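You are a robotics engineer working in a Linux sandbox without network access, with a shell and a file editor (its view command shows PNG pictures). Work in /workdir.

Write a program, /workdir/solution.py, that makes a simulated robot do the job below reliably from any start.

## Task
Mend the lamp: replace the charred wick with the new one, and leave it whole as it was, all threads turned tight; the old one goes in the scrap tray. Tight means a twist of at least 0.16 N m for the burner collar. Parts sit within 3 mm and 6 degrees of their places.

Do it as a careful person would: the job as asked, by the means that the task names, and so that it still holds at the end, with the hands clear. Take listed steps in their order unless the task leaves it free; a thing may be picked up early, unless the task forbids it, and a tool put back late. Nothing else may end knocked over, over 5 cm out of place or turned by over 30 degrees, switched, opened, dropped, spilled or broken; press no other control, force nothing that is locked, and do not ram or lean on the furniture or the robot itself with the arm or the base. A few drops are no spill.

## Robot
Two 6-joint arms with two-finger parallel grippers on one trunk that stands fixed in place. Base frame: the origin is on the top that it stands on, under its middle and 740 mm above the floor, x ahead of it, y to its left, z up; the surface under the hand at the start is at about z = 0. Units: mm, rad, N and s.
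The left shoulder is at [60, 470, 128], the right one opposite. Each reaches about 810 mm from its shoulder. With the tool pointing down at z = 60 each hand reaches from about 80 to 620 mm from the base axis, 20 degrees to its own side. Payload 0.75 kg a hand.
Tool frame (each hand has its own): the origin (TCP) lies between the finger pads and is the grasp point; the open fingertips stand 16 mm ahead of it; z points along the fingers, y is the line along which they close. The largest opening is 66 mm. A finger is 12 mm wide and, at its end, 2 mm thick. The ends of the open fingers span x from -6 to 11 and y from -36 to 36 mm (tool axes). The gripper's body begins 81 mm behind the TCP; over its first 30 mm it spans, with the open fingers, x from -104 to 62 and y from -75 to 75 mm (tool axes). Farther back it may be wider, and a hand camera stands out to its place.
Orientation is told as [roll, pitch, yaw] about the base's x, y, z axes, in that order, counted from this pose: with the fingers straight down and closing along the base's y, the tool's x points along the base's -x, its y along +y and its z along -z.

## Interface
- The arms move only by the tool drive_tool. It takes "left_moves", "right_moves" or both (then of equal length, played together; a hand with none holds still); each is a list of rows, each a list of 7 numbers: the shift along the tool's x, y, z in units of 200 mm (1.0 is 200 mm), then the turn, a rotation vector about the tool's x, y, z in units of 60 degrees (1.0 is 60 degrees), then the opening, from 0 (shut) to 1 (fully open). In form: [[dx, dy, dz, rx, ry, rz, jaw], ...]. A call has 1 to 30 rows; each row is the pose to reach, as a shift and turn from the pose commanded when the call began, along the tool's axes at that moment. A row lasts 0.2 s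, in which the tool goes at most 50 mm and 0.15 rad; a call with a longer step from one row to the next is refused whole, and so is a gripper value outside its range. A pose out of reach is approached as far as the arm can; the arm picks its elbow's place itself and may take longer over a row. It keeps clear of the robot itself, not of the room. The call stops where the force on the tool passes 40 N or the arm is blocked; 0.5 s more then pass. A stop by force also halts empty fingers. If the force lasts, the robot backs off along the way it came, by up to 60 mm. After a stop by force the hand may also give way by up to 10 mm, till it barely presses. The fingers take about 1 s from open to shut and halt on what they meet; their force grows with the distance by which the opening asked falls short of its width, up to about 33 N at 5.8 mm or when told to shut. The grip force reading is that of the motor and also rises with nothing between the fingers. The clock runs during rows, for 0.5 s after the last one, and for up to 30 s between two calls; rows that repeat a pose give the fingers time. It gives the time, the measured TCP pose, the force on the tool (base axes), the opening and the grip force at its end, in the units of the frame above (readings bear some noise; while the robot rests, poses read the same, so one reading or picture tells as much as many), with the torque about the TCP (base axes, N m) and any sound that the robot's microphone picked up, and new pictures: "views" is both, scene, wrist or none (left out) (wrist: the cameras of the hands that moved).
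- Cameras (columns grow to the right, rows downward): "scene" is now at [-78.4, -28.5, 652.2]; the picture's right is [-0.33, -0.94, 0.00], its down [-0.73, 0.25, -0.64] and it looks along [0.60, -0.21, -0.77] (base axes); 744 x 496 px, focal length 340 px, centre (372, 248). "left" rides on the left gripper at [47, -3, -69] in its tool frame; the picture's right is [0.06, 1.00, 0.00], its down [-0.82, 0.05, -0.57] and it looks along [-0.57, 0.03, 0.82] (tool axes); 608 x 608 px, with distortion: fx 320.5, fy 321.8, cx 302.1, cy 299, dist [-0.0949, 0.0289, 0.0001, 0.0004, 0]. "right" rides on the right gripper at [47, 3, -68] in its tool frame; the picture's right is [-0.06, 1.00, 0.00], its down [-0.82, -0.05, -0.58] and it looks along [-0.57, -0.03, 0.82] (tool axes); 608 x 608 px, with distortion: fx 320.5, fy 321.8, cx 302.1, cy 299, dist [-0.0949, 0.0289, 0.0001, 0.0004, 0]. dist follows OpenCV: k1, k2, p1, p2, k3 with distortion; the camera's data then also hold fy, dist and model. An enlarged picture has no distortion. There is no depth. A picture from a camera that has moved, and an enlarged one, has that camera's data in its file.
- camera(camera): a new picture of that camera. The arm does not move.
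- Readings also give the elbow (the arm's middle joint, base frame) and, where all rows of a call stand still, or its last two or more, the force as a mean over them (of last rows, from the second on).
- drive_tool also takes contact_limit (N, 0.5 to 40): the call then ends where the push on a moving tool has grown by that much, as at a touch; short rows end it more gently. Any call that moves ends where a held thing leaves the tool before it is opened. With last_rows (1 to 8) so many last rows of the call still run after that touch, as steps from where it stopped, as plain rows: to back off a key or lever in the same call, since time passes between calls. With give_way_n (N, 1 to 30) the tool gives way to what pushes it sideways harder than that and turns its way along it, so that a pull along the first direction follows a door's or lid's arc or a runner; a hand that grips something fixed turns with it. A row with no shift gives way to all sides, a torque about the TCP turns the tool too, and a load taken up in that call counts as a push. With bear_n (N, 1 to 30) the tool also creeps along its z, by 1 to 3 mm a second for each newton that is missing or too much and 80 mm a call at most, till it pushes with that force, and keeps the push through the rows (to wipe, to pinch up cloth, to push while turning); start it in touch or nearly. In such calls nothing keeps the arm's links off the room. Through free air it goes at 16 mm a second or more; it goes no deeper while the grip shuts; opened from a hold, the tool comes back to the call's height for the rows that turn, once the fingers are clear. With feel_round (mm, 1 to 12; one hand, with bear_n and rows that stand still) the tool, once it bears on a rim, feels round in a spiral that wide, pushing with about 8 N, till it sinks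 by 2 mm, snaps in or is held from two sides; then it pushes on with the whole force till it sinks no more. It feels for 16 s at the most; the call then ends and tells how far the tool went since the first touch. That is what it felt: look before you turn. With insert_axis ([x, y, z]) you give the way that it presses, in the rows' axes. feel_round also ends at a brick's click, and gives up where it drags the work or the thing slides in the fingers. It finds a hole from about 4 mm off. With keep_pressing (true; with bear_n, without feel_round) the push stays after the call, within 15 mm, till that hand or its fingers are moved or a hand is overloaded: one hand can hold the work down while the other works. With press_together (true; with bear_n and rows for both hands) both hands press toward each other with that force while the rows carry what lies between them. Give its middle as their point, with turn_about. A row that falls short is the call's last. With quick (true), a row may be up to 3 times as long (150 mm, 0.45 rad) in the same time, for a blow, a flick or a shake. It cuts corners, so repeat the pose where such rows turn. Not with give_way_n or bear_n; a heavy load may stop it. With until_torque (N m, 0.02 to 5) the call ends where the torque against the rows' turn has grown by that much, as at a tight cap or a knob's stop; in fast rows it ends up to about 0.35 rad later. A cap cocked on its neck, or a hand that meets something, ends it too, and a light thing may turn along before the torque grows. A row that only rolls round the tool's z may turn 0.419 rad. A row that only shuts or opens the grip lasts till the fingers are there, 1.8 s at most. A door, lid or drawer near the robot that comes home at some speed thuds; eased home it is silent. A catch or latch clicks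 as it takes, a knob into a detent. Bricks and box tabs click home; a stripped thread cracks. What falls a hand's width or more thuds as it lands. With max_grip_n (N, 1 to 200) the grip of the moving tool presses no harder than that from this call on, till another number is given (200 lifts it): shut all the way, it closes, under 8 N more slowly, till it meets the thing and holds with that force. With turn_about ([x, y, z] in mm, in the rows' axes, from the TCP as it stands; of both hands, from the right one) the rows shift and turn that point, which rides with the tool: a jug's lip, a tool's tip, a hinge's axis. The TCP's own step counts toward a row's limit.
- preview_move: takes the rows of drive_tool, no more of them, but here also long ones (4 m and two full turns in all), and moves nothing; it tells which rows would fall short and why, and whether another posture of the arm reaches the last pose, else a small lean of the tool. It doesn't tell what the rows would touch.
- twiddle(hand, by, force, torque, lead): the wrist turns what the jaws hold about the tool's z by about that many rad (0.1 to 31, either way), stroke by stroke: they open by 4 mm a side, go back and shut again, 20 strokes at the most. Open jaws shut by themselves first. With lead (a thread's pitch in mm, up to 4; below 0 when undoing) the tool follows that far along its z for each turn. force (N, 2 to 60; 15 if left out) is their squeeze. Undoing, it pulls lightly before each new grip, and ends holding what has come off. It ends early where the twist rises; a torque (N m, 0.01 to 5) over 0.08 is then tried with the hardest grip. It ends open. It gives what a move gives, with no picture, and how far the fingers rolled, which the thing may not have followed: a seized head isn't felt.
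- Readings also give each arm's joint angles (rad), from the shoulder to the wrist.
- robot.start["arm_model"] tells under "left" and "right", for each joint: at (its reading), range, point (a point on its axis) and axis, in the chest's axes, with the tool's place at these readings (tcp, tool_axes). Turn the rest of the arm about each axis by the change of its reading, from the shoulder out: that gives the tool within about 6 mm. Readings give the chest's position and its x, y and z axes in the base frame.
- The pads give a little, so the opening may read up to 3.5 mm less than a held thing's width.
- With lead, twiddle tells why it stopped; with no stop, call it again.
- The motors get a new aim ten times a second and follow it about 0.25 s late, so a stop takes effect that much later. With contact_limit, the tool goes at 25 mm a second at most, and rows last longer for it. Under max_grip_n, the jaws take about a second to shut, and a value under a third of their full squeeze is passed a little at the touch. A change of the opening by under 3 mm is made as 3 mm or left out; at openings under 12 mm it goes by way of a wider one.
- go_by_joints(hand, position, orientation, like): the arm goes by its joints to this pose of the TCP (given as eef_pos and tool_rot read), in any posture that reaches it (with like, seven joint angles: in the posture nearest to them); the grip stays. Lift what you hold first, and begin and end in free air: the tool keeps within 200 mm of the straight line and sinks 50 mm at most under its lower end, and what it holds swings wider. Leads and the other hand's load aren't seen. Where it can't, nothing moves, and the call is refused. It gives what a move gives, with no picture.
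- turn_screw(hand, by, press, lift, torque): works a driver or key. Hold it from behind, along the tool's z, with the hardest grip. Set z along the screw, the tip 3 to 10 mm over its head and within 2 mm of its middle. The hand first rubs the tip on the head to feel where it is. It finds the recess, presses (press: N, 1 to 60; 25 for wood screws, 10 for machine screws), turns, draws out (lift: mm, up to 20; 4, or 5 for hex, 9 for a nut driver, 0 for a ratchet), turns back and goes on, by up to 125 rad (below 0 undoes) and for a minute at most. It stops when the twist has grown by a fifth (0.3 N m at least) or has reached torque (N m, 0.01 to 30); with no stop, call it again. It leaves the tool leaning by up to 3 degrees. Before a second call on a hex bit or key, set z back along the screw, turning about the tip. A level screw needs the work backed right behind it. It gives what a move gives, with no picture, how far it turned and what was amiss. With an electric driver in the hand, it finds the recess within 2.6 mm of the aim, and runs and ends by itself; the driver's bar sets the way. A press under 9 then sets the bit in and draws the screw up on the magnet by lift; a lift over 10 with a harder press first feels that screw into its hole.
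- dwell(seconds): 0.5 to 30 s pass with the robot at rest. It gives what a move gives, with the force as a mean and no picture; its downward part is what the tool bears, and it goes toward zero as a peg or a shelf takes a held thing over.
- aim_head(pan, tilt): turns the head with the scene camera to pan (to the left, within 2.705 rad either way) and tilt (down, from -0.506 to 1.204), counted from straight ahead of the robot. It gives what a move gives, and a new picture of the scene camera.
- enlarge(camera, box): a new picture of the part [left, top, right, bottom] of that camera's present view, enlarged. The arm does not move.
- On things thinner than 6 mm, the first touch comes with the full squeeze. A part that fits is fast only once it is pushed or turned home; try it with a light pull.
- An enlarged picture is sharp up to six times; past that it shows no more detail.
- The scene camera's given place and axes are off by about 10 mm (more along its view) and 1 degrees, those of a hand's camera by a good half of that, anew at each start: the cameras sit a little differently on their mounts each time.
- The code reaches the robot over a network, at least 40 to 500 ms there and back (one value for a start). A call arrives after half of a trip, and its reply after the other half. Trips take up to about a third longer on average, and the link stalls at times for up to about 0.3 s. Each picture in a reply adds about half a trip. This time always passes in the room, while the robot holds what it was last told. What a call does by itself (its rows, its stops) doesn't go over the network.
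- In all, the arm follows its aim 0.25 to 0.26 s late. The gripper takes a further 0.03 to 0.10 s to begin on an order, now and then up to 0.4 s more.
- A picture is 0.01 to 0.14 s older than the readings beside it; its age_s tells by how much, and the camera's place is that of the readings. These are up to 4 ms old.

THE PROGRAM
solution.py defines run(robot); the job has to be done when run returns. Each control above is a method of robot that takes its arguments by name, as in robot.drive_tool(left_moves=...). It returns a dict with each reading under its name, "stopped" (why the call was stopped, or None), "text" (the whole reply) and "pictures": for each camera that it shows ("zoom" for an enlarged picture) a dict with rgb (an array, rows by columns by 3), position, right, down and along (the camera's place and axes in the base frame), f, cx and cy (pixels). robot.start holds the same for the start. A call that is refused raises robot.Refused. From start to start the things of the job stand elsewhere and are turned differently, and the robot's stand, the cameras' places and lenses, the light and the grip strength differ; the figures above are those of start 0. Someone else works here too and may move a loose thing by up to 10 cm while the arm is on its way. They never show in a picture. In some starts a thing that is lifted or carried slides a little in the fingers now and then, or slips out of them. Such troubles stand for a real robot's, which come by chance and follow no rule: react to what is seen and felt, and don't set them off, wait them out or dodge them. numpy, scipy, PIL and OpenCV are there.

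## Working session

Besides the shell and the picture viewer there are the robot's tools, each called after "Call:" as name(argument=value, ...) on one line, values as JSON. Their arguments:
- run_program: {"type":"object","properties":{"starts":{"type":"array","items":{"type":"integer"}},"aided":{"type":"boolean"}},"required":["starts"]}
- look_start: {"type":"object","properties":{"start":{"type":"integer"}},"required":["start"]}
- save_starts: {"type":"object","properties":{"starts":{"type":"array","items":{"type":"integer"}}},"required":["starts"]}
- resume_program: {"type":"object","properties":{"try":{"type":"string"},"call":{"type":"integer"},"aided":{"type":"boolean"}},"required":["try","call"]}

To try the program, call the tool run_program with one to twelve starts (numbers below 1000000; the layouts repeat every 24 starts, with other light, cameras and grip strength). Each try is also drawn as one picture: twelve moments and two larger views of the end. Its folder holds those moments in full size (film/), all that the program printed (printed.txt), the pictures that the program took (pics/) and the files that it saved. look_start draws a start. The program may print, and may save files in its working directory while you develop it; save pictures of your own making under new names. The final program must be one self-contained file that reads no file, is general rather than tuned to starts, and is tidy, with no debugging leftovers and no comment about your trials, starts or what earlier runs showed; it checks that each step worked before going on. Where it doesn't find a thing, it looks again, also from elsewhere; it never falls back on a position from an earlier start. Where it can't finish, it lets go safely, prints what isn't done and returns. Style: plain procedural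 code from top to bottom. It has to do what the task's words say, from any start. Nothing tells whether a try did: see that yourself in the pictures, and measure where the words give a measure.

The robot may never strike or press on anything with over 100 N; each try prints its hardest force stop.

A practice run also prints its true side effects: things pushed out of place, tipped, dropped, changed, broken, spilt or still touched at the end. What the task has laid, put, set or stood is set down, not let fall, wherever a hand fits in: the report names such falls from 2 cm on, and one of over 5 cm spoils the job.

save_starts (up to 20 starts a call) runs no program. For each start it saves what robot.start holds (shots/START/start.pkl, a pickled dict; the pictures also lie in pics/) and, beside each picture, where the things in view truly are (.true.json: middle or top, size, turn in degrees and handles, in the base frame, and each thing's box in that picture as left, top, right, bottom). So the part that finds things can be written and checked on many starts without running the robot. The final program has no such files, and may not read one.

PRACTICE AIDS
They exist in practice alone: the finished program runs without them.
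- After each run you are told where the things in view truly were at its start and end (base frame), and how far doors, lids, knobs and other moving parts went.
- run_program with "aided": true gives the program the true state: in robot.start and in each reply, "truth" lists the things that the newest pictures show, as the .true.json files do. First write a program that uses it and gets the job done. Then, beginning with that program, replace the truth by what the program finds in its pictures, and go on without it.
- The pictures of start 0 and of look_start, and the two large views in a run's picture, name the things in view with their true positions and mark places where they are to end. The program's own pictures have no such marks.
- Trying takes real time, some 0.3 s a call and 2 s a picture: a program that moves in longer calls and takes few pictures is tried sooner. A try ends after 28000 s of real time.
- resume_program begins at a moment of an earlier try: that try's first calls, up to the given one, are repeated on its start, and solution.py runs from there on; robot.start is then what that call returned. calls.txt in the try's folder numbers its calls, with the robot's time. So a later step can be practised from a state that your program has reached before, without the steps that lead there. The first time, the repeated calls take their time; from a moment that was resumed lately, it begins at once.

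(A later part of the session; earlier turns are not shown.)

```bash
cd /workdir; cat src/c_see.py src/d_arm.py
```

```text
# ---------------------------------------------------------------- fitting outlines to pictures

def make_shape(profile, clear=False):
    p = np.array([q[:2] for q in profile], float)
    low = p[:, 1].min() - 1
    solid = np.zeros((int((p[:, 1].max() - low + 1) * 4) + 1, int(p[:, 0].max() * 4) + 6), np.uint8)
    cv2.fillPoly(solid, [np.round((p - [0, low]) * 64).astype(np.int32)], 1, shift=4)
    solid = cv2.erode(solid, np.ones((3, 3), np.uint8), borderType=cv2.BORDER_REPLICATE)
    return SimpleNamespace(p=p, mark=[q[2] if len(q) > 2 else 0 for q in profile], solid=solid, low=low, clear=clear,
                           radius=p[:, 0].max(), bottom=p[:, 1].min(), top=p[:, 1].max())


SHAPES = {name: make_shape(profile, name == "chimney") for name, profile in PROFILES.items()}


def outline(shape, o, a, eye, step):
    """Points on the silhouette and the corners of a shape at o with axis a, as seen from eye."""
    p, height = shape.p, (eye - o) @ a
    u = eye - o - height * a
    away = max(np.linalg.norm(u), 1e-6)
    u = u / away
    d = np.diff(p, axis=0)
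    length = np.linalg.norm(d, axis=1)
    n = np.column_stack([d[:, 1], -d[:, 0]]) / length[:, None]
    rows = []
    for i in range(len(d)):
        if shape.mark[i] < 0:
            continue
        if n[i, 0] > 1e-6:
            cos = (n[i, 0] * p[i, 0] + n[i, 1] * (p[i, 1] - height)) / (n[i, 0] * away)
            count = max(1, int(length[i] / step))
            for sign in (1, -1) if abs(cos) < 1 else ():
                rows += [(i, (k + 0.5) / count, sign * np.arccos(cos), *n[i], 0) for k in range(count)]
        if i > 0 and p[i, 0] > 0:
            count = max(24, int(2 * np.pi * p[i, 0] / step))
            angle = (np.arange(count) + 0.5) / count * 2 * np.pi
            before, after = (n[j, 0] * (away * np.cos(angle) - p[i, 0]) + n[j, 1] * (height - p[i, 1]) > 0
                             for j in (i - 1, i))
            convex = d[i - 1, 0] * d[i, 1] - d[i - 1, 1] * d[i, 0] > 0
            keep = ((before != after) & convex) | (before & after & (shape.mark[i] == 1))
            middle = unit(n[i - 1] + n[i])
            rows += [(i, 0, t, *middle, 1) for t in angle[keep]]
    q = np.array(rows, float).reshape(-1, 6)
    i = q[:, 0].astype(int)
    rz = p[i] + q[:, 1:2] * d[i]
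    radial = np.cos(q[:, 2:3]) * u + np.sin(q[:, 2:3]) * np.cross(a, u)
    normal, round_ = q[:, 3:4] * radial + q[:, 4:5] * a, np.cross(a, radial)
    return {"P": o + rz[:, :1] * radial + rz[:, 1:] * a, "N": normal, "radial": radial, "i": i, "t": q[:, 1],
            "T": np.where(q[:, 5:6] > 0, round_, np.cross(normal, round_))}


def hidden(points, eye, shape, o, a):
    """Which points a shape hides from eye."""
    d = unit(eye - points)
    middle = o + a * (shape.bottom + shape.top) / 2
    ball = np.hypot(shape.radius, (shape.top - shape.bottom) / 2)
    nearest = ((middle - points) * d).sum(1)
    half = np.sqrt(np.maximum(ball ** 2 - ((middle - points) ** 2).sum(1) + nearest ** 2, 0))
    first, last = np.maximum(nearest - half, 0.3), np.minimum(nearest + half, np.linalg.norm(eye - points, axis=1))
    meets = last > first
    t = first[meets, None] + (last - first)[meets, None] * np.linspace(0, 1, int(ball * 2) + 2)
    q, d = points[meets] - o, d[meets]
    z = (q @ a)[:, None] + t * (d @ a)[:, None]
    r = np.sqrt(np.maximum((q * q).sum(1)[:, None] + 2 * t * (q * d).sum(1)[:, None] + t * t - z * z, 0))
    rows, columns = shape.solid.shape
    meets[meets] = shape.solid[np.clip(((z - shape.low) * 4 + 0.5).astype(int), 0, rows - 1),
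                               np.minimum((r * 4 + 0.5).astype(int), columns - 1)].any(1)
    return meets


def edge_points(pic, bodies, others=(), step=1.5):
    """The edges of bodies (name, origin, axis) that show in a picture; others and the fingers only hide."""
    eye = pic["position"]
    parts = [outline(SHAPES[name], o, a, eye, step) for name, o, a in bodies]
    for k, part in enumerate(parts):
        part["body"] = np.full(len(part["P"]), k)
    e = {key: np.concatenate([part[key] for part in parts]) for key in parts[0]}
    uv = project(pic, e["P"])
    rows, columns = pic["rgb"].shape[:2]
    ok = (uv > 3).all(1) & (uv < [columns - 4, rows - 4]).all(1) & ((e["P"] - eye) @ pic["along"] > 15)
    if pic.get("fingers") is not None:
        ok[ok] = pic["fingers"][uv[ok, 1].astype(int), uv[ok, 0].astype(int)] == 0
    for k, (name, o, a) in enumerate([*bodies, *others]):
        test = ok & ~(SHAPES[name].clear & (e["body"] == k))
        ok[test] = ~hidden((e["P"] + 0.25 * e["N"])[test], eye, SHAPES[name], o, a)
    e = {key: value[ok] for key, value in e.items()}
    e["uv"] = uv[ok]
    n = unit(project(pic, e["P"] + 0.05 * e["T"]) - e["uv"])[:, ::-1] * [1, -1]
    e["n"] = n * np.where(((project(pic, e["P"] + 0.05 * e["N"]) - e["uv"]) * n).sum(1) < 0, -1, 1)[:, None]
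    return e


def strips(image, e, reach):
    """The colours along each edge point's normal, every half pixel."""
    s = np.arange(-reach, reach + 0.25, 0.5)
    total = 0
    for k in (-1.2, 0, 1.2):
        q = (e["uv"][:, None] + k * e["n"][:, None, ::-1] * [1, -1] + s[None, :, None] * e["n"][:, None])
        q = q.astype(np.float32)
        total = total + cv2.remap(image, q[..., 0], q[..., 1], cv2.INTER_LINEAR, borderMode=cv2.BORDER_REPLICATE)
    return s, total / 3


def best_steps(s, rise, spread, trust=1.0):
    """For each strip, the offset of its likeliest step and a weight from 0 to 1."""
    g0, g1, g2 = rise[:, :-2], rise[:, 1:-1], rise[:, 2:]
    place = s[2:-2] + 0.25 * np.clip((g0 - g2) / np.minimum(g0 - 2 * g1 + g2, -1e-6), -2, 2)
    like = ((g1 >= g0) & (g1 > g2) & (g1 > 0)) * g1 ** 2 / (g1 ** 2 + FAINT_EDGE ** 2)
    like = like * np.exp(-0.5 * (place / spread) ** 2) * trust
    best = np.arange(len(like)), like.argmax(1)
    return place[best], like[best] ** 2 / (like.sum(1) + 0.1)


def match(pic, e, spread):
    if not len(e["uv"]):
        return np.zeros(0), np.zeros(0)
    s, c = strips(pic["smooth"], e, 3 * spread + 2)
    return best_steps(s, np.linalg.norm(c[:, 2:] - c[:, :-2], axis=2), spread)


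def gradients(pic, e):
    """Pixels that each edge point moves along its normal for a mm in x, y and z."""
    return np.stack([((project(pic, e["P"] + 0.05 * x) - e["uv"]) * e["n"]).sum(1) / 0.05 for x in np.eye(3)], 1)


def stack(shapes, o, a):
    """Bodies for shapes (name, height) on one axis."""
    return [(shape, o + a * height, a) for shape, height in shapes]


def refine(pic, shapes, o, a, others=(), slack=(30, 30, 30), tilt=6.0, spreads=(4, 3, 2, 1.2)):
    """Fits the pose of a stack of shapes. slack (mm) and tilt (degrees) say how far the first guess may be off."""
    o0, a0 = o, a
    prior = np.diag(1 / np.square([*slack, *np.radians(tilt) * np.ones(2)]))
    for spread in np.repeat(spreads, 2) * max(1.0, pic["f"] / 800):
        e = edge_points(pic, stack(shapes, o, a), others)
        off, w = match(pic, e, spread)
        g, (u, v) = gradients(pic, e), across(a)
        moment, back = np.cross(e["P"] - o, g), np.cross(a, a0)
        jac = np.column_stack([g, moment @ u, moment @ v])
        weighted = jac.T * w / spread ** 2
        x = np.linalg.solve(weighted @ jac + prior, weighted @ off + prior @ [*(o0 - o), back @ u, back @ v])
        o, a = o + x[:3], turn(x[3] * u + x[4] * v) @ a
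    return SimpleNamespace(o=o, a=a, quality=float(w.sum() / max(len(w), 20)), edges=e, weights=w)


def sweep(pic, shapes, o, a, reach, others=()):
    """The origin, on its level and within about reach (mm), at which a stack's outline meets most edges."""
    e = edge_points(pic, stack(shapes, o, a), others, 2.5)
    if len(e["uv"]) < 10:
        return o
    scale = pic["f"] / np.linalg.norm(e["P"].mean(0) - pic["position"])
    step = max(1.0, 0.7 * scale, reach * scale / 30)
    soft = cv2.GaussianBlur(pic["smooth"], (0, 0), step * 0.6)
    gx, gy = (cv2.Sobel(soft, cv2.CV_32F, *order) * step / 8 for order in ((1, 0), (0, 1)))
    xx, xy, yy = (gx * gx).sum(2), (gx * gy).sum(2), (gy * gy).sum(2)
    field = np.dstack([xx - yy, 2 * xy, xx + yy]) / (xx + yy + 100)[..., None]
    ticks = np.arange(-reach, reach + 0.01, step / scale)
    shifts = np.stack(np.meshgrid(ticks, ticks, 0.0), -1).reshape(-1, 3)
    score = 0
    for point, n in zip(e["P"], e["n"]):
        x, y = np.clip(project(pic, point + shifts) + 0.5, 0, [len(xx[0]) - 1, len(xx) - 1]).astype(int).T
        score = score + np.maximum(field[y, x] @ [n[0] ** 2 - n[1] ** 2, 2 * n[0] * n[1], -0.3], 0)
    return o + shifts[score.argmax()]


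def nominal_mount(hand):
    """The hand camera's place and axes in the tool frame, as the pictures give them."""
    swing = turn(UP * 0.06 * SIDE[hand])
    return swing @ [47.15, 0, -68.3], swing @ np.array([[0, -0.81915, -0.57358], [1, 0, 0], [0, -0.57358, 0.81915]])


def fit_mount(hand, pic, width, guess):
    """Fits the camera's true pose in the tool frame to the edges of the fingers."""
    points, along, sides = [], [], []
    for side in (1, -1):
        corners = (FINGER + [0, width / 2, 0]) * [1, side, 1]
        for i, count in enumerate(FINGER_SAMPLES):
            for k in range(count):
                points.append(corners[i] + (k + 1) / (count + 1) * (corners[i + 1] - corners[i]))
                along.append(unit(corners[i + 1] - corners[i]))
                sides.append([-side, side])
    points, (position, axes) = np.array(points), nominal_mount(hand)
    x, prior = np.array([0, 0, 0, *guess], float), np.diag(1 / np.square([0.009] * 3 + [6.0] * 3))
    for spread in (16, 12, 9, 7, 5, 4, 3, 2, 2, 1.5, 1.2, 1, 1):
        view = placed(pic, position + x[3:], turn(x[:3]) @ axes)
        uv = project(view, points)
        n = unit(project(view, points + 0.05 * np.array(along)) - uv)[:, ::-1] * sides
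        ok = (uv > 4).all(1) & (uv < len(pic["rgb"]) - 5).all(1)
        e = {"P": points[ok], "uv": uv[ok], "n": n[ok]}
        s, c = strips(pic["soft"], e, 3 * spread + 4)
        c = c.max(2)
        inside = np.column_stack([c[:, :1], c[:, :1], c[:, :-6]])
        off, w = best_steps(s, c[:, 2:] - c[:, :-2], spread, 1 / (1 + (inside / 90) ** 6))
        g = gradients(view, e)
        jac = -np.column_stack([np.cross(e["P"] - view["position"], g), g])
        x = x + np.linalg.solve((jac.T * w) @ jac / spread ** 2 + prior, (jac.T * w) @ off / spread ** 2 - prior @ x)
    return float(w.mean()), position + x[3:], turn(x[:3]) @ axes


def finger_mask(pic, p, axes, width):
    """The pixels of a hand camera's picture that its own fingers cover."""
    mask = np.zeros(pic["rgb"].shape[:2], np.uint8)
    ring = np.vstack([[[20, 45, -30], [19, 28, -26]], FINGER, [[-5, 12, -62], [-5, 45, -55]]])
    ring = np.vstack([np.linspace(a, b, 8, endpoint=False) for a, b in zip(ring, np.roll(ring, -1, 0))])
    for side in (1, -1):
        uv = project(pic, p + ((ring + [0, width / 2, 0]) * [1, side, 1]) @ axes.T)
        cv2.fillPoly(mask, [np.round(np.clip(uv, -2e4, 2e4)).astype(np.int32)], 1)
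    return cv2.dilate(mask, np.ones((7, 7), np.uint8))


def prepared(pic):
    """Adds to a picture its tints against the table, and an image in which hue counts for more than wood grain."""
    soft = cv2.GaussianBlur(pic["rgb"].astype(np.float32), (0, 0), 0.7)
    r, g, b = soft[::4, ::4].reshape(-1, 3).T
    wooden = (r > 1.2 * b) & (r < 2.5 * b) & (r > 0.98 * g) & (r < 1.45 * g) & (r > 60)
    wood = np.median(np.column_stack([r, g, b])[wooden], 0) if wooden.sum() > 200 else np.array([170.0, 135, 85])
    smooth = np.log(soft + 0.8 * wood.mean()) @ EDGE_COLOURS
    tint = np.log((soft + 8) / (wood + 8)) @ np.array([[1, -1, 0], [1, 0, -1], [1 / 3, 1 / 3, 1 / 3]]).T
    return dict(pic, soft=soft, tint=tint, smooth=smooth.astype(np.float32))


# ---------------------------------------------------------------- the arms

def command(name, **arguments):
    """Calls the robot and keeps the newest readings."""
    try:
        reply = getattr(S.robot, name)(**arguments)
    except S.robot.Refused as refusal:
        raise Trouble(f"the robot refused {name}: {refusal}") from refusal
    if "left_eef_pos" in reply:
        S.readings = reply
    return reply


def read_joints(hand):
    return np.array(S.readings[hand + "_joint angles"], float)[[0, 1, 3, 4, 5, 6]]


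def width(hand):
    return float(S.readings[hand + "_grip_width"])


def loads(q):
    """How much more of the arm's weight each joint bears than in a middling posture."""
    fore = np.sin(q[1] + q[2])
    return np.array([0, np.sin(q[1] + ELBOW_SKEW) + 0.6 * fore - 1, fore - 1, 0, np.sin(q[1] + q[2] + q[4]), 0])


def joint_errors(q, errors):
    return errors[:6] + loads(q) * [0, errors[6], errors[7], 0, 0, 0]


def true_pose(hand, q, errors=None):
    """Where the tool is for joint readings: errors holds six joint offsets, two sags and a shift in x and y."""
    errors = S.arm[hand].errors if errors is None else errors
    p, axes, _ = forward(hand, q + joint_errors(q, errors))
    return p + at(errors[8:], 0), axes


def joints_for(hand, p, axes):
    """The joint readings at which the tool truly has a pose."""
    errors = S.arm[hand].errors
    q = inverse(hand, p - at(errors[8:], 0), axes)
    return q - joint_errors(q, errors)


def reachable(hand, p, axes, margin=0.0):
    q, wrist = joints_for(hand, p, axes), p - HAND_LENGTH * axes[:, 2]
    return (bool((q > JOINT_LIMITS[0] + margin).all() and (q < JOINT_LIMITS[1] - margin).all())
            and min(gap(p, SHOULDER[hand]), gap(wrist, SHOULDER[hand]) + 50) > 165)


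def tool(hand):
    return true_pose(hand, S.arm[hand].q)


def read_pose(hand):
    """The joint angles that belong to the read pose of a tool."""
    axes = Rotation.from_euler("xyz", S.readings[hand + "_tool_rot"]).as_matrix() @ TOOL_DOWN
    return inverse(hand, np.array(S.readings[hand + "_eef_pos"], float), axes)


def set_up_arm(hand):
    """Commands the pose at which the hand is, so that the commanded pose is known from here on."""
    aim, readings = read_pose(hand), S.readings
    command("go_by_joints", hand=hand, position=list(readings[hand + "_eef_pos"]),
            orientation=list(readings[hand + "_tool_rot"]), like=list(readings[hand + "_joint angles"]))
    S.arm[hand] = SimpleNamespace(errors=np.zeros(10), mount=nominal_mount(hand), sights=[], views=[], jaw=1.0,
                                  q=read_joints(hand), aim=aim, biases=[np.zeros(6)], lesson=None, lead=LEAD.copy(),
                                  doubt=np.array([np.diag(0.3 * np.abs(row) + 0.001) ** 2 for row in LEAD]))


def send(hand, aims, **options):
    """Drives through joint aims, in rows as short as the robot asks; raises Trouble if it is stopped."""
    arm, steps = S.arm[hand], []
    for before, after in zip([arm.aim, *aims], aims):
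        (p0, axes0, _), (p1, axes1, _) = forward(hand, before), forward(hand, after)
        widest = 0.38 if np.allclose(before[:5], after[:5]) else 0.135
        count = int(max(np.linalg.norm(p1 - p0) / 45, max(np.linalg.norm(rotvec(axes1 @ axes0.T)),
                                                          abs(after[5] - before[5])) / widest)) + 1
        steps += list(np.linspace(before, after, count + 1)[1:])
    for first in range(0, len(steps), 30):
        p0, axes0, _ = forward(hand, arm.aim)
        rows = []
        for q in steps[first:first + 30]:
            p, axes, _ = forward(hand, q)
            rows.append([*(axes0.T @ (p - p0) / 200).tolist(), *(rotvec(axes0.T @ axes) / np.radians(60)).tolist(),
                         arm.jaw])
        stopped = command("drive_tool", **{hand + "_moves": rows}, views="none", **options)["stopped"]
        arm.q, arm.aim, arm.lesson = read_joints(hand) + np.mean(arm.biases[-12:], 0), q, None
        if stopped:
            arm.aim = read_pose(hand)
            arm.doubt[:, 0, 0] += 0.003 ** 2
            raise Trouble(f"the {hand} arm was stopped: {stopped}")


def lead_terms(q, way):
    return np.column_stack([np.ones(6), way, loads(q), loads(q) * way])


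def learn_lead(hand):
    """Learns from the last free move how far each joint stays behind its aim."""
    arm = S.arm[hand]
    if arm.lesson is None:
        return
    (start, way, aim), arm.lesson = arm.lesson, None
    arm.doubt += np.diag([1.0, 0.2, 0, 0]) * (0.0003 + 0.003 * np.linalg.norm((arm.q - start)[1:3])) ** 2
    for j in np.flatnonzero(way):
        row = lead_terms(arm.q, way)[j]
        stuck = abs(arm.q[j] - start[j]) < 0.0007
        surprise = np.clip(aim[j] - arm.q[j] + stuck * way[j] * 0.001 - row @ arm.lead[j], -0.012, 0.012)
        gain = arm.doubt[j] @ row / (row @ arm.doubt[j] @ row + 0.002 ** 2)
        arm.lead[j] += gain * surprise
        arm.doubt[j] -= np.outer(gain, row @ arm.doubt[j])
    arm.lead[:, 1] = np.maximum(arm.lead[:, 1], 0.3 * LEAD[:, 1])


def follow(hand, path, free=True):
    """Drives through joint readings, each joint's aim set ahead by its lead.

    At the end a small roll makes the robot take up the last aim exactly, and the leads are eased so that nothing creeps.
    """
    learn_lead(hand)
    arm = S.arm[hand]
    start, q, aims, way = arm.q, arm.q, [], np.zeros(6)
    for target in path:
        moving = np.abs(target - q) > 0.001
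        way, q = np.where(moving, np.sign(target - q), way), np.where(moving, target, q)
        aims.append(q + (lead_terms(q, way) * arm.lead).sum(1))
    last, eased = aims[-1], q + (lead_terms(q, np.zeros(6)) * arm.lead).sum(1)
    send(hand, aims + [last + 0.015 * np.eye(6)[5], last, last, eased])
    arm.lesson = (start, way, last) if free else None


def shares(size, speed):
    """How much of a move is done after each row, eased at both ends."""
    count = int(np.ceil(size / speed)) + 2
    pace = np.minimum(1, np.minimum(np.arange(count) + 1, count - np.arange(count)) / 3)
    return np.cumsum(pace) / pace.sum()


def move(hand, pose, speed=12.0, free=True):
    """Moves straight to a nearby pose at a speed in mm a row."""
    (p0, axes0), (p1, axes1) = tool(hand), pose
    swing = rotvec(axes1 @ axes0.T)
    path = [joints_for(hand, p0 + share * (p1 - p0), turn(share * swing) @ axes0)
            for share in shares(max(np.linalg.norm(p1 - p0), 100 * np.linalg.norm(swing)), speed)]
    if np.linalg.norm(true_pose(hand, path[-1])[0] - p1) > 2 or path[-1][4] > 2.19:
        raise Trouble(f"the {hand} arm can't reach {np.round(p1)}")
    follow(hand, path, free)


def lift(hand, by, speed=6.0):
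    """Moves straight up by a height, or as far as the arm reaches."""
    p, axes = tool(hand)
    while by > 20 and not reachable(hand, p + UP * by, axes):
        by -= 5
    if by > 0:
        move(hand, (p + UP * by, axes), speed)


def set_jaws(hand, opening, force=None):
    learn_lead(hand)
    arm = S.arm[hand]
    arm.jaw = float(np.clip(opening / FULL_OPEN, 0, 1))
    send(hand, [arm.aim], **({} if force is None else {"max_grip_n": force}))


def in_world(hand, pic):
    """A hand camera's picture with the camera's true pose, the tool's pose and the fingers' mask."""
    position, axes = nominal_mount(hand)
    read_axes = camera_axes(pic) @ axes.T
    q = inverse(hand, pic["position"] - read_axes @ position, read_axes)
    p, tool_axes = true_pose(hand, q)
    position, axes = S.arm[hand].mount
    pic = placed(prepared(pic), p + tool_axes @ position, tool_axes @ axes)
    return dict(pic, q=q, tool=(p, tool_axes), fingers=finger_mask(pic, p, tool_axes, width(hand)))


def look(hand):
    """A new picture; its camera's place also gives the joints more finely than their own readings."""
    pic = in_world(hand, command("camera", camera=hand)["pictures"][hand])
    S.arm[hand].q = pic["q"]
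    S.arm[hand].biases.append(pic["q"] - read_joints(hand))
    return pic


def calibrate_mount(hand):
    """Finds how the camera sits on the hand from a picture of the open fingers."""
    pic = prepared(command("camera", camera=hand)["pictures"][hand])
    guesses = [(0, 0, 0), (9, 0, 0), (-9, 0, 0), (0, 0, 9), (0, 0, -9), (0, 7, 0), (0, -7, 0)]
    quality, position, axes = max((fit_mount(hand, pic, width(hand), g) for g in guesses), key=lambda fit: fit[0])
    S.arm[hand].mount = position, axes
    return quality


def add_sight(hand, pic, fit, lamp):
    """Learns the arm's errors anew from all its sights of the lamp; returns the worst misfit."""
    arm, (p, axes) = S.arm[hand], pic["tool"]
    arm.sights.append((pic["q"], axes.T @ (fit.o + 70 * fit.a - p), axes.T @ fit.a, at(lamp, 70)))
    usual = np.array([0, 0, 0, 0, 0, 0, 0.002, 0.008, 0, 0])
    spread = np.array([0.025, 0.015, 0.015, 0.06, 0.035, 0.05, 0.003, 0.006, 12, 12])

    def misfit(x):
        errors, rows = usual + x * spread, [x]
        for q, middle, axis, place in arm.sights:
            p, axes = true_pose(hand, q, errors)
            rows += [(p + axes @ middle - place) / 0.5, (axes @ axis)[:2] / 0.004]
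        return np.concatenate(rows)

    best = least_squares(misfit, (arm.errors - usual) / spread, loss="soft_l1", f_scale=2.5)
    arm.errors = usual + best.x * spread
    return float(np.abs(best.fun[10:]).max())
```

```bash
cd /workdir; cat src/e_world.py src/f_find.py
```

```text
# ---------------------------------------------------------------- what stands where, and the way between

def add_thing(name, o, a=UP, on=None):
    """on is None for the table, or the tray, a host or a hand; on a host or in a hand the pose is counted from that."""
    S.things[name] = SimpleNamespace(o=np.array(o, float), a=a, on=on, aside=np.zeros(3))


def shape_of(name):
    return "base" if name == "lamp" else name.split()[-1]


def host_of(name):
    """The thing that has to be seen to know where this one is."""
    return S.things[name].on if S.things[name].on in HOSTS else name


def frame_of(on):
    """Origin and axes of a hand or a host, or else of the base frame."""
    if on in HANDS:
        return tool(on)
    if on in HOSTS:
        return S.things[on].o, swing_onto(UP, S.things[on].a)
    return np.zeros(3), np.eye(3)


def pose_of(name):
    thing = S.things[name]
    origin, axes = frame_of(thing.on)
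    return origin + axes @ thing.o, axes @ thing.a


def held(hand):
    return next((name for name, thing in S.things.items() if thing.on == hand), None)


def pile(name):
    """The shapes (name, height) of a thing and of all that sits straight on it."""
    riders = [(shape_of(part), thing.o[2]) for part, thing in S.things.items()
              if name in HOSTS and thing.on == name and not thing.o[:2].any()]
    return [(shape_of(name), 0.0)] + [("tube", 0.0)] * (name == "lamp") + riders


def bodies(*without):
    """The bodies of all things but the named ones and what sits on those."""
    found = []
    for name in S.things:
        if name not in without and host_of(name) not in without:
            found += stack(pile(name)[:2 if name == "lamp" else 1], *pose_of(name))
    return found


def extent(name, a):
    """The heights over its origin of a thing's lowest and highest points when it has this axis."""
    r, z = SHAPES[shape_of(name)].p.T
    return (z * a[2] - r * np.hypot(*a[:2])).min(), (z * a[2] + r * np.hypot(*a[:2])).max()


def resting(name, place, a):
    """The origin of a thing that touches the table with this axis, its middle over a place."""
    return at(place - a * SHAPES[shape_of(name)].top / 2, -extent(name, a)[0])


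def hand_balls(opening, load=None):
    """Balls (x, y, z, radius) in the tool frame that cover the hand and its load (shape, origin, axis)."""
    balls = [(55, 0, -80, 28), (0, 0, -150, 45), (0, 0, -200, 45)]
    balls += [(x, y, -106, 27) for x in (-78, -40, 0, 36) for y in (-50, 0, 50)]
    balls += [(x, side * (opening / 2 + y), z, r) for side in (1, -1)
              for x, y, z, r in ((3, 1, 12, 5), (2, 5, -4, 10), (0, 10, -24, 16), (-3, 22, -55, 26))]
    if load is not None:
        shape, o, a = SHAPES[load[0]], *load[1:]
        u, v = across(a)
        balls += [(*(o + a * z + shape.radius * (u * np.cos(t) + v * np.sin(t))), 0)
                  for z in np.linspace(0, shape.top, 4) for t in np.arange(8) * np.pi / 4]
    return np.array(balls, float)


def clearance(hand, pose, balls, obstacles, floor=-np.inf):
    """The least distance between the arm at a pose and the obstacles, the leaflet, the robot's pole and a floor."""
    p, axes = pose
    elbow = forward(hand, inverse(hand, p, axes))[2]
    points = np.vstack([p + balls[:, :3] @ axes.T, np.linspace(p - HAND_LENGTH * axes[:, 2], elbow, 5)])
    radii = np.r_[balls[:, 3], [40.0] * 5]
    room = points[:, 2] - floor
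    cylinders = [(o, a, OBSTACLE_RADIUS.get(name, SHAPES[name].radius), SHAPES[name].top) for name, o, a in obstacles]
    feet = [(at(xy + S.arm[hand].errors[8:], 0), UP, radius, top) for *xy, radius, top in ROBOT_FEET]
    for o, a, radius, top in cylinders + feet:
        z = (points - o) @ a
        out, over = np.linalg.norm(points - o - z[:, None] * a, axis=1) - radius, np.maximum(z - top, -z)
        room = np.minimum(room, np.hypot(np.maximum(out, 0), np.maximum(over, 0)) + np.minimum(np.maximum(out, over), 0))
    if S.leaflet is not None:
        foot, front, half = S.leaflet
        d = points - foot
        room = np.minimum(room, np.max([d @ (front * 0.91 + UP * 0.42), np.abs(d @ np.cross(UP, front)) - half,
                                        points[:, 2] - 275], 0))
    return float((room - radii).min())


def body_height(pose):
    """How far the gripper's body and its camera are above the table."""
    corners = pose[0] + np.array([[x, y, -81.0] for x in (-104, 62) for y in (-75, 75)]) @ pose[1].T
    return min(corners[:, 2].min(), (pose[0] + pose[1] @ [55, 0, -80])[2] - 28)


def balls_now(hand):
    name = held(hand)
    return hand_balls(width(hand), name and (shape_of(name), S.things[name].o, S.things[name].a))


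def raised(hand, pose, height):
    """A pose lifted to a height, drawn back toward the shoulder as far as the reach asks."""
    p, axes = pose
    for back in range(0, 200, 15):
        place = at(p, max(p[2], height)) - outward(hand, p) * back
        if height <= p[2] or reachable(hand, place, axes):
            return joints_for(hand, place, axes)
    return joints_for(hand, p, axes)


def joint_path(hand, corners):
    """Joint readings, a row each, from one corner of a route to the next."""
    path = []
    for a, b in zip(corners, corners[1:]):
        (p0, axes0), (p1, axes1) = true_pose(hand, a), true_pose(hand, b)
        size = max(np.linalg.norm(p1 - p0), 230 * np.linalg.norm(rotvec(axes1 @ axes0.T)), 230 * np.abs(b - a).max())
        path += [a + share * (b - a) for share in shares(size, 28.0)] if size > 0.5 else []
    return path or corners[-1:]


def travel(hand, pose):
    """Takes the shortest of some routes up, over and down that keeps well clear of everything."""
    start, balls, obstacles = tool(hand), balls_now(hand), bodies(held(hand))
    if not reachable(hand, *pose):
        raise Trouble(f"the {hand} arm can't reach {np.round(pose[0])}")
    ends = [(end[0], clearance(hand, end, balls, obstacles, 70)) for end in (start, pose)]
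    heights = sorted({(max(a, start[0][2]), max(b, pose[0][2])) for a in range(0, 381, 45) for b in (0, a - 45, a)}
                     | {(start[0][2], max(b, pose[0][2])) for b in range(0, 381, 45)}, key=sum)
    best = -np.inf, None
    for first, second in heights:
        path = joint_path(hand, [S.arm[hand].q, raised(hand, start, first), raised(hand, pose, second),
                                 joints_for(hand, *pose)])
        spare = np.inf
        for q in path:
            step = true_pose(hand, q)
            wanted = min(TRAVEL_ROOM, *(room + 0.3 * np.linalg.norm(step[0] - p) for p, room in ends))
            spare = min(spare, clearance(hand, step, balls, obstacles, 70) - wanted + 3)
            if spare < best[0]:
                break
        best = max(best, (spare, path), key=lambda route: route[0])
        if spare >= 0:
            break
    if best[0] < -0.5 * TRAVEL_ROOM:
        raise Trouble(f"the {hand} arm has no free way to {np.round(pose[0])}")
    follow(hand, best[1])


def rest(hand):
    """Takes a hand to its own side, out of the other's way and the head's view."""
    place = at(SHOULDER[hand] + [240, 0, 0], 325)
    if np.linalg.norm(tool(hand)[0] - place) > 40:
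        travel(hand, (place, posture(hand, place)))


def take_turn(hand):
    """Only one hand at a time works between the shoulders."""
    rest(HANDS[hand == "left"])


# ---------------------------------------------------------------- finding things

def ring(radius, z, count=16):
    angle = np.arange(count) * 2 * np.pi / count
    return np.column_stack([radius * np.cos(angle), radius * np.sin(angle), np.full(count, float(z))])


def sample(pic, image, points):
    """An image's values at the pixels of points; 0 outside the picture."""
    x, y = np.moveaxis(np.round(project(pic, points)).astype(int), -1, 0)
    rows, columns = image.shape
    return image[np.clip(y, 0, rows - 1), np.clip(x, 0, columns - 1)] * ((x >= 0) & (x < columns) & (y >= 0) & (y < rows))


def grid(middle, reach, step):
    ticks = np.arange(-reach, reach + 0.01, step)
    return middle + np.stack(np.meshgrid(ticks, ticks, 0.0, indexing="ij"), -1)[:, :, 0]


def coloured(pic, low, high, others):
    """1 where a pixel's tints lie within bounds and neither the fingers, the leaflet nor other bodies are in the way."""
    mask = ((pic["tint"] > low) & (pic["tint"] < high)).all(2).astype(np.float32)
    hulls = [o + np.vstack([ring(r + 2, z) for r, z in SHAPES[name].p]) @ np.array([*across(a), a])
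             for name, o, a in others if not SHAPES[name].clear]
    if S.leaflet is not None:
        foot, front, half = S.leaflet
        corners = grid(np.zeros(3), 1, 0.125) @ [half * np.cross(UP, front), 145 * UP - 65 * front, UP]
        corners += foot + 135 * UP - 50 * front
        hulls += [corners[i:i + 2, j:j + 2].reshape(4, 3) for i in range(16) for j in range(16)]
    for points in hulls:
        if ((points - pic["position"]) @ pic["along"]).min() > 10:
            cv2.fillConvexPoly(mask, cv2.convexHull(np.clip(project(pic, points), -2e4, 2e4).astype(np.int32)), 0)
    return mask if pic.get("fingers") is None else mask * (pic["fingers"] == 0)


def on_table(places, margin=0.0):
    """Which places lie on the table's open part, before the leaflet."""
    ok = (places[..., 0] > 10 + margin) & (places[..., 0] < 680 - margin) & (np.abs(places[..., 1]) < 600 - margin)
    if S.leaflet is not None:
        foot, front, half = S.leaflet
        ok &= ((places - foot) @ front > 12 + margin) | (np.abs((places - foot) @ np.cross(UP, front)) > half + 60 + margin)
    return ok


def stances(name):
    """The axes with which a thing can rest on the table."""
    if name not in PARTS:
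        return [UP]
    return [UP, -UP] + [leaning(PARTS[name].side, heading) for heading in range(0, 360, 15)]


def patch_score(pic, mask, name, o, a):
    """How much more of a thing's colour there is within it than round it, with its origin at each of some places."""
    radius, bottom, top = LOOKS[name][:3]
    inside = np.vstack([ring(share * radius, z, 8) for share in (0.5, 0.85) for z in np.linspace(bottom, top, 3)])
    inside = inside @ np.array([*across(a), a])
    middle = inside.mean(0)
    outside = middle + ring(1.15 * max(radius, 0.9 * np.hypot(*(inside - middle).T[:2]).max()) + 7, 0, 24)
    return (sum(sample(pic, mask, o + point) for point in inside) / len(inside)
            - sum(sample(pic, mask, o + point) for point in outside) / len(outside))


def likely_places(pic, mask, name, near, reach, axes):
    """The few places on the table, with their scores, where a picture has a patch of a thing's colour and size."""
    places = grid(at(near, 0), reach, max(3.0, reach / 80))
    score = np.max([patch_score(pic, mask, name, places + resting(name, np.zeros(3), a), a)
                    for a in axes[:1] + axes[2:14:3]], 0)
    score = cv2.GaussianBlur(score, (0, 0), 1.0) * on_table(places)
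    for shape, o, _ in bodies(name):
        score[np.linalg.norm(places - o, axis=2) < SHAPES[shape].radius + 5] = 0
    found = []
    while len(found) < 4 and score.max() > LEAST_PATCH:
        best = places[np.unravel_index(score.argmax(), score.shape)]
        found.append((float(score.max()), best))
        score[np.linalg.norm(places - best, axis=2) < LOOKS[name][0] + 20] = 0
    return found


def fit_thing(pic, name, o, a=UP, reach=0.0, sure=True):
    """Fits a thing that rests near o; unless sure, the camera's own height and lean are still in doubt."""
    shapes, others, a = pile(name), bodies(name), UP if upright(a) else a
    if reach:
        o = sweep(pic, shapes, o, a, reach, others)
    if not sure:
        return refine(pic, shapes, o, a, others, (30, 30, 25), 4.0, (9, 7, 5, 4, 3, 2, 1.5, 1.2))
    if upright(a):
        return refine(pic, shapes, o, a, others, (20, 20, 0.7), 0.3, (3, 2, 1.2))
    return refine(pic, shapes, o, a, others, (20, 20, 2), 6.0, (4, 3, 2, 1.2))


def enlarged_scene(name, o):
    top = SHAPES[shape_of(name)].top
    half = np.clip(1.7 * max(top, 2 * LOOKS[name][0]) * S.scene["f"] / np.linalg.norm(o - S.scene["position"]) / 2, 42, 99)
    half = np.array([1.5 * half, half])
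    middle = np.clip(project(S.scene, o + UP * top / 2), half, np.array(S.scene["rgb"].shape[1::-1]) - half - 1)
    box = [int(v) for v in (*(middle - half), *(middle + half))]
    return prepared(command("enlarge", camera="scene", box=box)["pictures"]["zoom"])


def best_of(name, fits):
    """The best of some fits of a thing, or None if none is good enough."""
    return max((fit for fit in fits if fit and fit.quality > LOOKS[name][5]), key=lambda fit: fit.quality, default=None)


def convincing(name, fit):
    return fit is not None and fit.quality > LOOKS[name][5] + 0.15


def pick_out(pic, name, near, reach, axes=(UP,), sure=True):
    """The fit of a thing that rests with one of these axes within reach of near in a picture, or None."""
    best, mask = None, coloured(pic, *LOOKS[name][3:5], bodies(name))
    for score, place in likely_places(pic, mask, name, near, reach, axes):
        if name == "tray":
            return SimpleNamespace(o=place, a=UP, quality=score)
        view = enlarged_scene(name, place) if pic is S.scene else pic
        spread = 32 if name in ("block", "chimney") else 20
        fits = [fit_thing(view, name, resting(name, place, a), a, spread, sure) for a in axes]
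        best = best_of(name, [best] + [fit for fit in fits if patch_score(pic, mask, name, fit.o, fit.a) > LEAST_PATCH])
        if convincing(name, best):
            break
    return best


def find_leaflet():
    """The leaflet's foot (middle, the way it faces, half its length), from where its white first meets the table."""
    places = grid(np.array([600.0, 100.0, 0.0]), 450, 3.0)[70:170]
    white = sample(S.scene, coloured(S.scene, (-9, -9, 0.1), (9, -0.3, 9), bodies()), places) > 0
    white = cv2.morphologyEx(white.astype(np.uint8), cv2.MORPH_OPEN, np.ones((3, 3), np.uint8))
    columns = np.flatnonzero(white.any(0))
    foot = places[white.argmax(0)[columns], columns]
    best = foot[:0], None
    for angle in np.radians(np.arange(-40, 41)):
        front = -np.array([np.cos(angle), np.sin(angle), 0.0])
        close = np.abs((foot @ front)[:, None] - foot @ front) < 4
        if len(foot) and close.sum(1).max() > len(best[0]):
            best = foot[close[close.sum(1).argmax()]], front
    foot, front = best
    if len(foot) > 30:
        S.leaflet = (foot[0] + foot[-1]) / 2, front, max(220.0, 430 - gap(foot[0], foot[-1]) / 2)


def look_from_head():
    for hand in HANDS:
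        rest(hand)
    S.scene = prepared(command("aim_head", pan=0.0, tilt=1.0)["pictures"]["scene"])


def within_tray(pic, near):
    """The place nearest to near that lies well inside the tray in a close picture, or None."""
    places = grid(near, 28, 4.0).reshape(-1, 3)
    points = np.vstack([ring(radius, z) for radius in (22, 36) for z in (0, SHAPES["tray"].top)])
    wood, red = (sum(sample(pic, coloured(pic, *bounds, bodies("tray")), places + point) > 0 for point in points)
                 for bounds in (WOOD, LOOKS["tray"][3:5]))
    cost = np.where((wood < 4) & (red > 14), 8 * wood + np.linalg.norm(places - near, axis=1), np.inf)
    say('tray',wood[cost.argmin()],red[cost.argmin()],wood[len(wood)//2],red[len(wood)//2]) #D
    return SimpleNamespace(o=places[cost.argmin()], a=UP, quality=1.0) if np.isfinite(cost.min()) else None


def find(hand, name, reach=130.0):
    """Looks for a thing where it was, then round about, and notes where it is; returns the picture or None."""
    pic, thing = look(hand), S.things[name]
    if name == "tray":
        fit = within_tray(pic, thing.o)
    else:
        fit = best_of(name, [fit_thing(pic, name, thing.o, thing.a)])
        if not convincing(name, fit):
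            fit = best_of(name, [fit, fit_thing(pic, name, thing.o, thing.a, 25)])
        if not convincing(name, fit):
            fit = best_of(name, [fit, pick_out(pic, name, thing.o, reach, [thing.a])])
    say('find',hand,name,fit and fit.quality,fit and fit.o-thing.o,fit and fit.o,fit and lean(fit.a),tr(name)) #D
    if fit is None:
        return None
    thing.o, thing.a = fit.o, fit.a
    return pic


def fit_on_host(pic, name, host, guesses, slack=0.7, tilt=1.5):
    """Fits a part by itself on a host, from each of some poses; these and the result are counted from the host."""
    origin, axes = frame_of(host)
    fits = [refine(pic, [(shape_of(name), 0.0)], origin + axes @ o, axes @ a, bodies(name), (slack, slack, 6), tilt,
                   (3, 2, 1.2)) for o, a in guesses]
    fit = max(fits, key=lambda fit: fit.quality)
    fit.o, fit.a = axes.T @ (fit.o - origin), axes.T @ fit.a
    say('on host',name,fit.quality,fit.o,'lean',lean(fit.a),tr(name)) #D
    return best_of(name, [fit])


def fit_lodged(pic, name, host):
    """Fits a part that may sit at any height on a host, straight or cocked."""
    heights = np.arange(seat_of(name, host) - 5, top_of(host, name) + 5, 5)
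    straight = fit_on_host(pic, name, host, [(UP * height, UP) for height in heights])
    step, heights = (4, heights[2:3]) if name == "chimney" else (13, heights[1::2])
    axes = [leaning(k * step, heading) for k in range(1, 27 // step + 1) for heading in np.arange(6 * k) * 60 / k]
    cocked = fit_on_host(pic, name, host, [(UP * height, a) for height in heights for a in axes], 5.0, 10.0)
    return straight if straight and straight.quality > (cocked.quality if cocked else 0) - 0.04 else cocked


def seat_of(name, host):
    """The height of a part's origin when it rests on the lamp, in the block or in the tray."""
    if host == "lamp":
        return THREAD_START if name == "collar" else PARTS[name].seat
    return BLOCK_SEAT if host == "block" else TRAY_FLOOR


def top_of(host, without):
    """The height of a host with all that it bears but one part."""
    return max(height + SHAPES[shape].top for shape, height in pile(host) if shape != shape_of(without))


def note_on_host(name, host, fit):
    """Notes a part's fitted pose on a host, or its seat if that is where it is; returns whether it is."""
    seat = PARTS[name].seat if host == "lamp" else BLOCK_SEAT
    seated = lean(fit.a) < 4 and gap(fit.o, UP) < 3 and seat - 3 < fit.o[2] < seat_of(name, host) + 3
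    if seated:
        add_thing(name, UP * np.clip(fit.o[2], seat, seat_of(name, host)), on=host)
        S.things[name].aside = np.clip(at(fit.o, 0), -0.5, 0.5)
    else:
        add_thing(name, fit.o, fit.a, host)
    return seated


def view_of(hand, target, back, height, pitch, spin):
    """A pose from which the hand's camera sees a place, or None if it is out of reach or too near to something."""
    axes = posture(hand, target, pitch, spin)
    pose = at(target, height) + unit(at(axes[:, 0], 0)) * back, axes
    room = 22 if S.arm[hand].sights else 55
    if reachable(hand, *pose) and clearance(hand, pose, balls_now(hand), bodies(held(hand)), 60) > room:
        return pose
    return None


def calibrate(hand):
    """Looks at the lamp from each of the views that is open now and new to this arm, and learns the arm's errors."""
    arm, lamp = S.arm[hand], S.things["lamp"]
    for view in LAMP_VIEWS:
        pose = None if view in arm.views else view_of(hand, lamp.o, *view)
        if pose is None:
            continue
        take_turn(hand)
        travel(hand, pose)
        pic = look(hand)
        fit = pick_out(pic, "lamp", lamp.o, 160, sure=False)
        arm.views.append(view)
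        say('view',hand,view,fit and fit.quality,fit and fit.o-lamp.o,fit and lean(fit.a)) #D
        if fit and gap(fit.o, lamp.o) > (60, 25, 12)[min(len(arm.sights), 2)]:
            lamp.o = at(fit.o, 0)
        elif fit:
            add_sight(hand, pic, fit, lamp.o)
    if not arm.sights:
        arm.views.clear()
        raise Trouble(f"the {hand} hand's camera doesn't show the lamp")


def take_view(target, views):
    """Brings a hand to the first of some views of a place that is open; returns the hand or None."""
    for hand in sorted(HANDS, key=lambda hand: hand != S.main):
        for view in views if not held(hand) else ():
            if view_of(hand, target, *view) is not None:
                calibrate(hand)
                take_turn(hand)
                travel(hand, view_of(hand, target, *view))
                return hand
    return None


def look_for(name, hand, place):
    """The fit of a thing round a place in a hand's picture, or None."""
    fit = hand and pick_out(look(hand), name, place, 200, stances(name))
    say('hand sees',name,place,hand,fit and fit.quality,fit and fit.o,fit and lean(fit.a),fit and heading_of(fit.a),tr(name)) #D
    return fit


def search(name, lodged=None):
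    """Finds a thing on the table, from the head and from the hands, unless a fit of it on a host is better."""
    look_from_head()
    fit = pick_out(S.scene, name, TABLE_MIDDLE, 480, stances(name), sure=name != "lamp")
    say('head sees',name,fit and fit.quality,fit and fit.o,fit and lean(fit.a),fit and heading_of(fit.a),tr(name)) #D
    if fit and name in PARTS:
        middle = fit.o + fit.a * SHAPES[shape_of(name)].top / 2
        hand = take_view(middle, CLOSE_VIEWS)
        fit = look_for(name, hand, middle) if hand else fit
    for shift in SEARCH_PLACES if name != "lamp" else ():
        if not convincing(name, fit):
            place = S.things["lamp"].o + at(shift, 0)
            fit = best_of(name, [fit, look_for(name, take_view(place, WIDE_VIEWS), place)])
    fit = best_of(name, [fit, lodged])
    if fit is None:
        raise Trouble(f"the {name} is nowhere to be seen")
    if fit is not lodged:
        in_tray = name in PARTS and "tray" in S.things and gap(fit.o + 20 * fit.a, S.things["tray"].o) < 60
        add_thing(name, fit.o if name in PARTS else at(fit.o, 0), fit.a, "tray" if in_tray else None)


def locate(name):
    """Finds a part that may have fallen: on a host that it was near, or on the table."""
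    (o, a), lodged = pose_of(name), None
    add_thing(name, o, a)
    host = min(HOSTS, key=lambda host: gap(o, S.things[host].o))
    hand = gap(o, S.things[host].o) < 120 and take_view(S.things[host].o, HOST_VIEWS[host])
    pic = hand and find(hand, host)
    if pic:
        lodged = fit_lodged(pic, name, host)
    if lodged:
        note_on_host(name, host, lodged)
    if not convincing(name, lodged):
        search(name, lodged)


def survey():
    """Finds the leaflet, the lamp with its parts, the tray, the block and the new wick."""
    look_from_head()
    find_leaflet()
    add_thing("lamp", TABLE_MIDDLE)
    for name in ("old wick", "collar", "spreader", "gallery", "chimney"):
        add_thing(name, UP * PARTS[name].seat, on="lamp")
    missing = []
    for name in ("lamp", "tray", "block", "new wick"):
        fit = pick_out(S.scene, name, TABLE_MIDDLE, 400, sure=name != "lamp")
        say('survey',name,fit and fit.quality,fit and fit.o,tr(name)) #D
        if fit:
            add_thing(name, at(fit.o, 0))
        else:
            missing.append(name)
    if "lamp" in missing:
        raise Trouble("the lamp is nowhere to be seen")
    places = grid(TABLE_MIDDLE, 600, 5.0)
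    bare = sample(S.scene, coloured(S.scene, *WOOD, bodies()), places) > 0
    S.bare = places[::4, ::4][(cv2.blur(bare.astype(np.float32), (19, 19)) > 0.96)[::4, ::4]]
    S.main = min(HANDS, key=lambda hand: gap(SHOULDER[hand], S.things["lamp"].o))
    calibrate(S.main)
    for name in missing:
        search(name)
```

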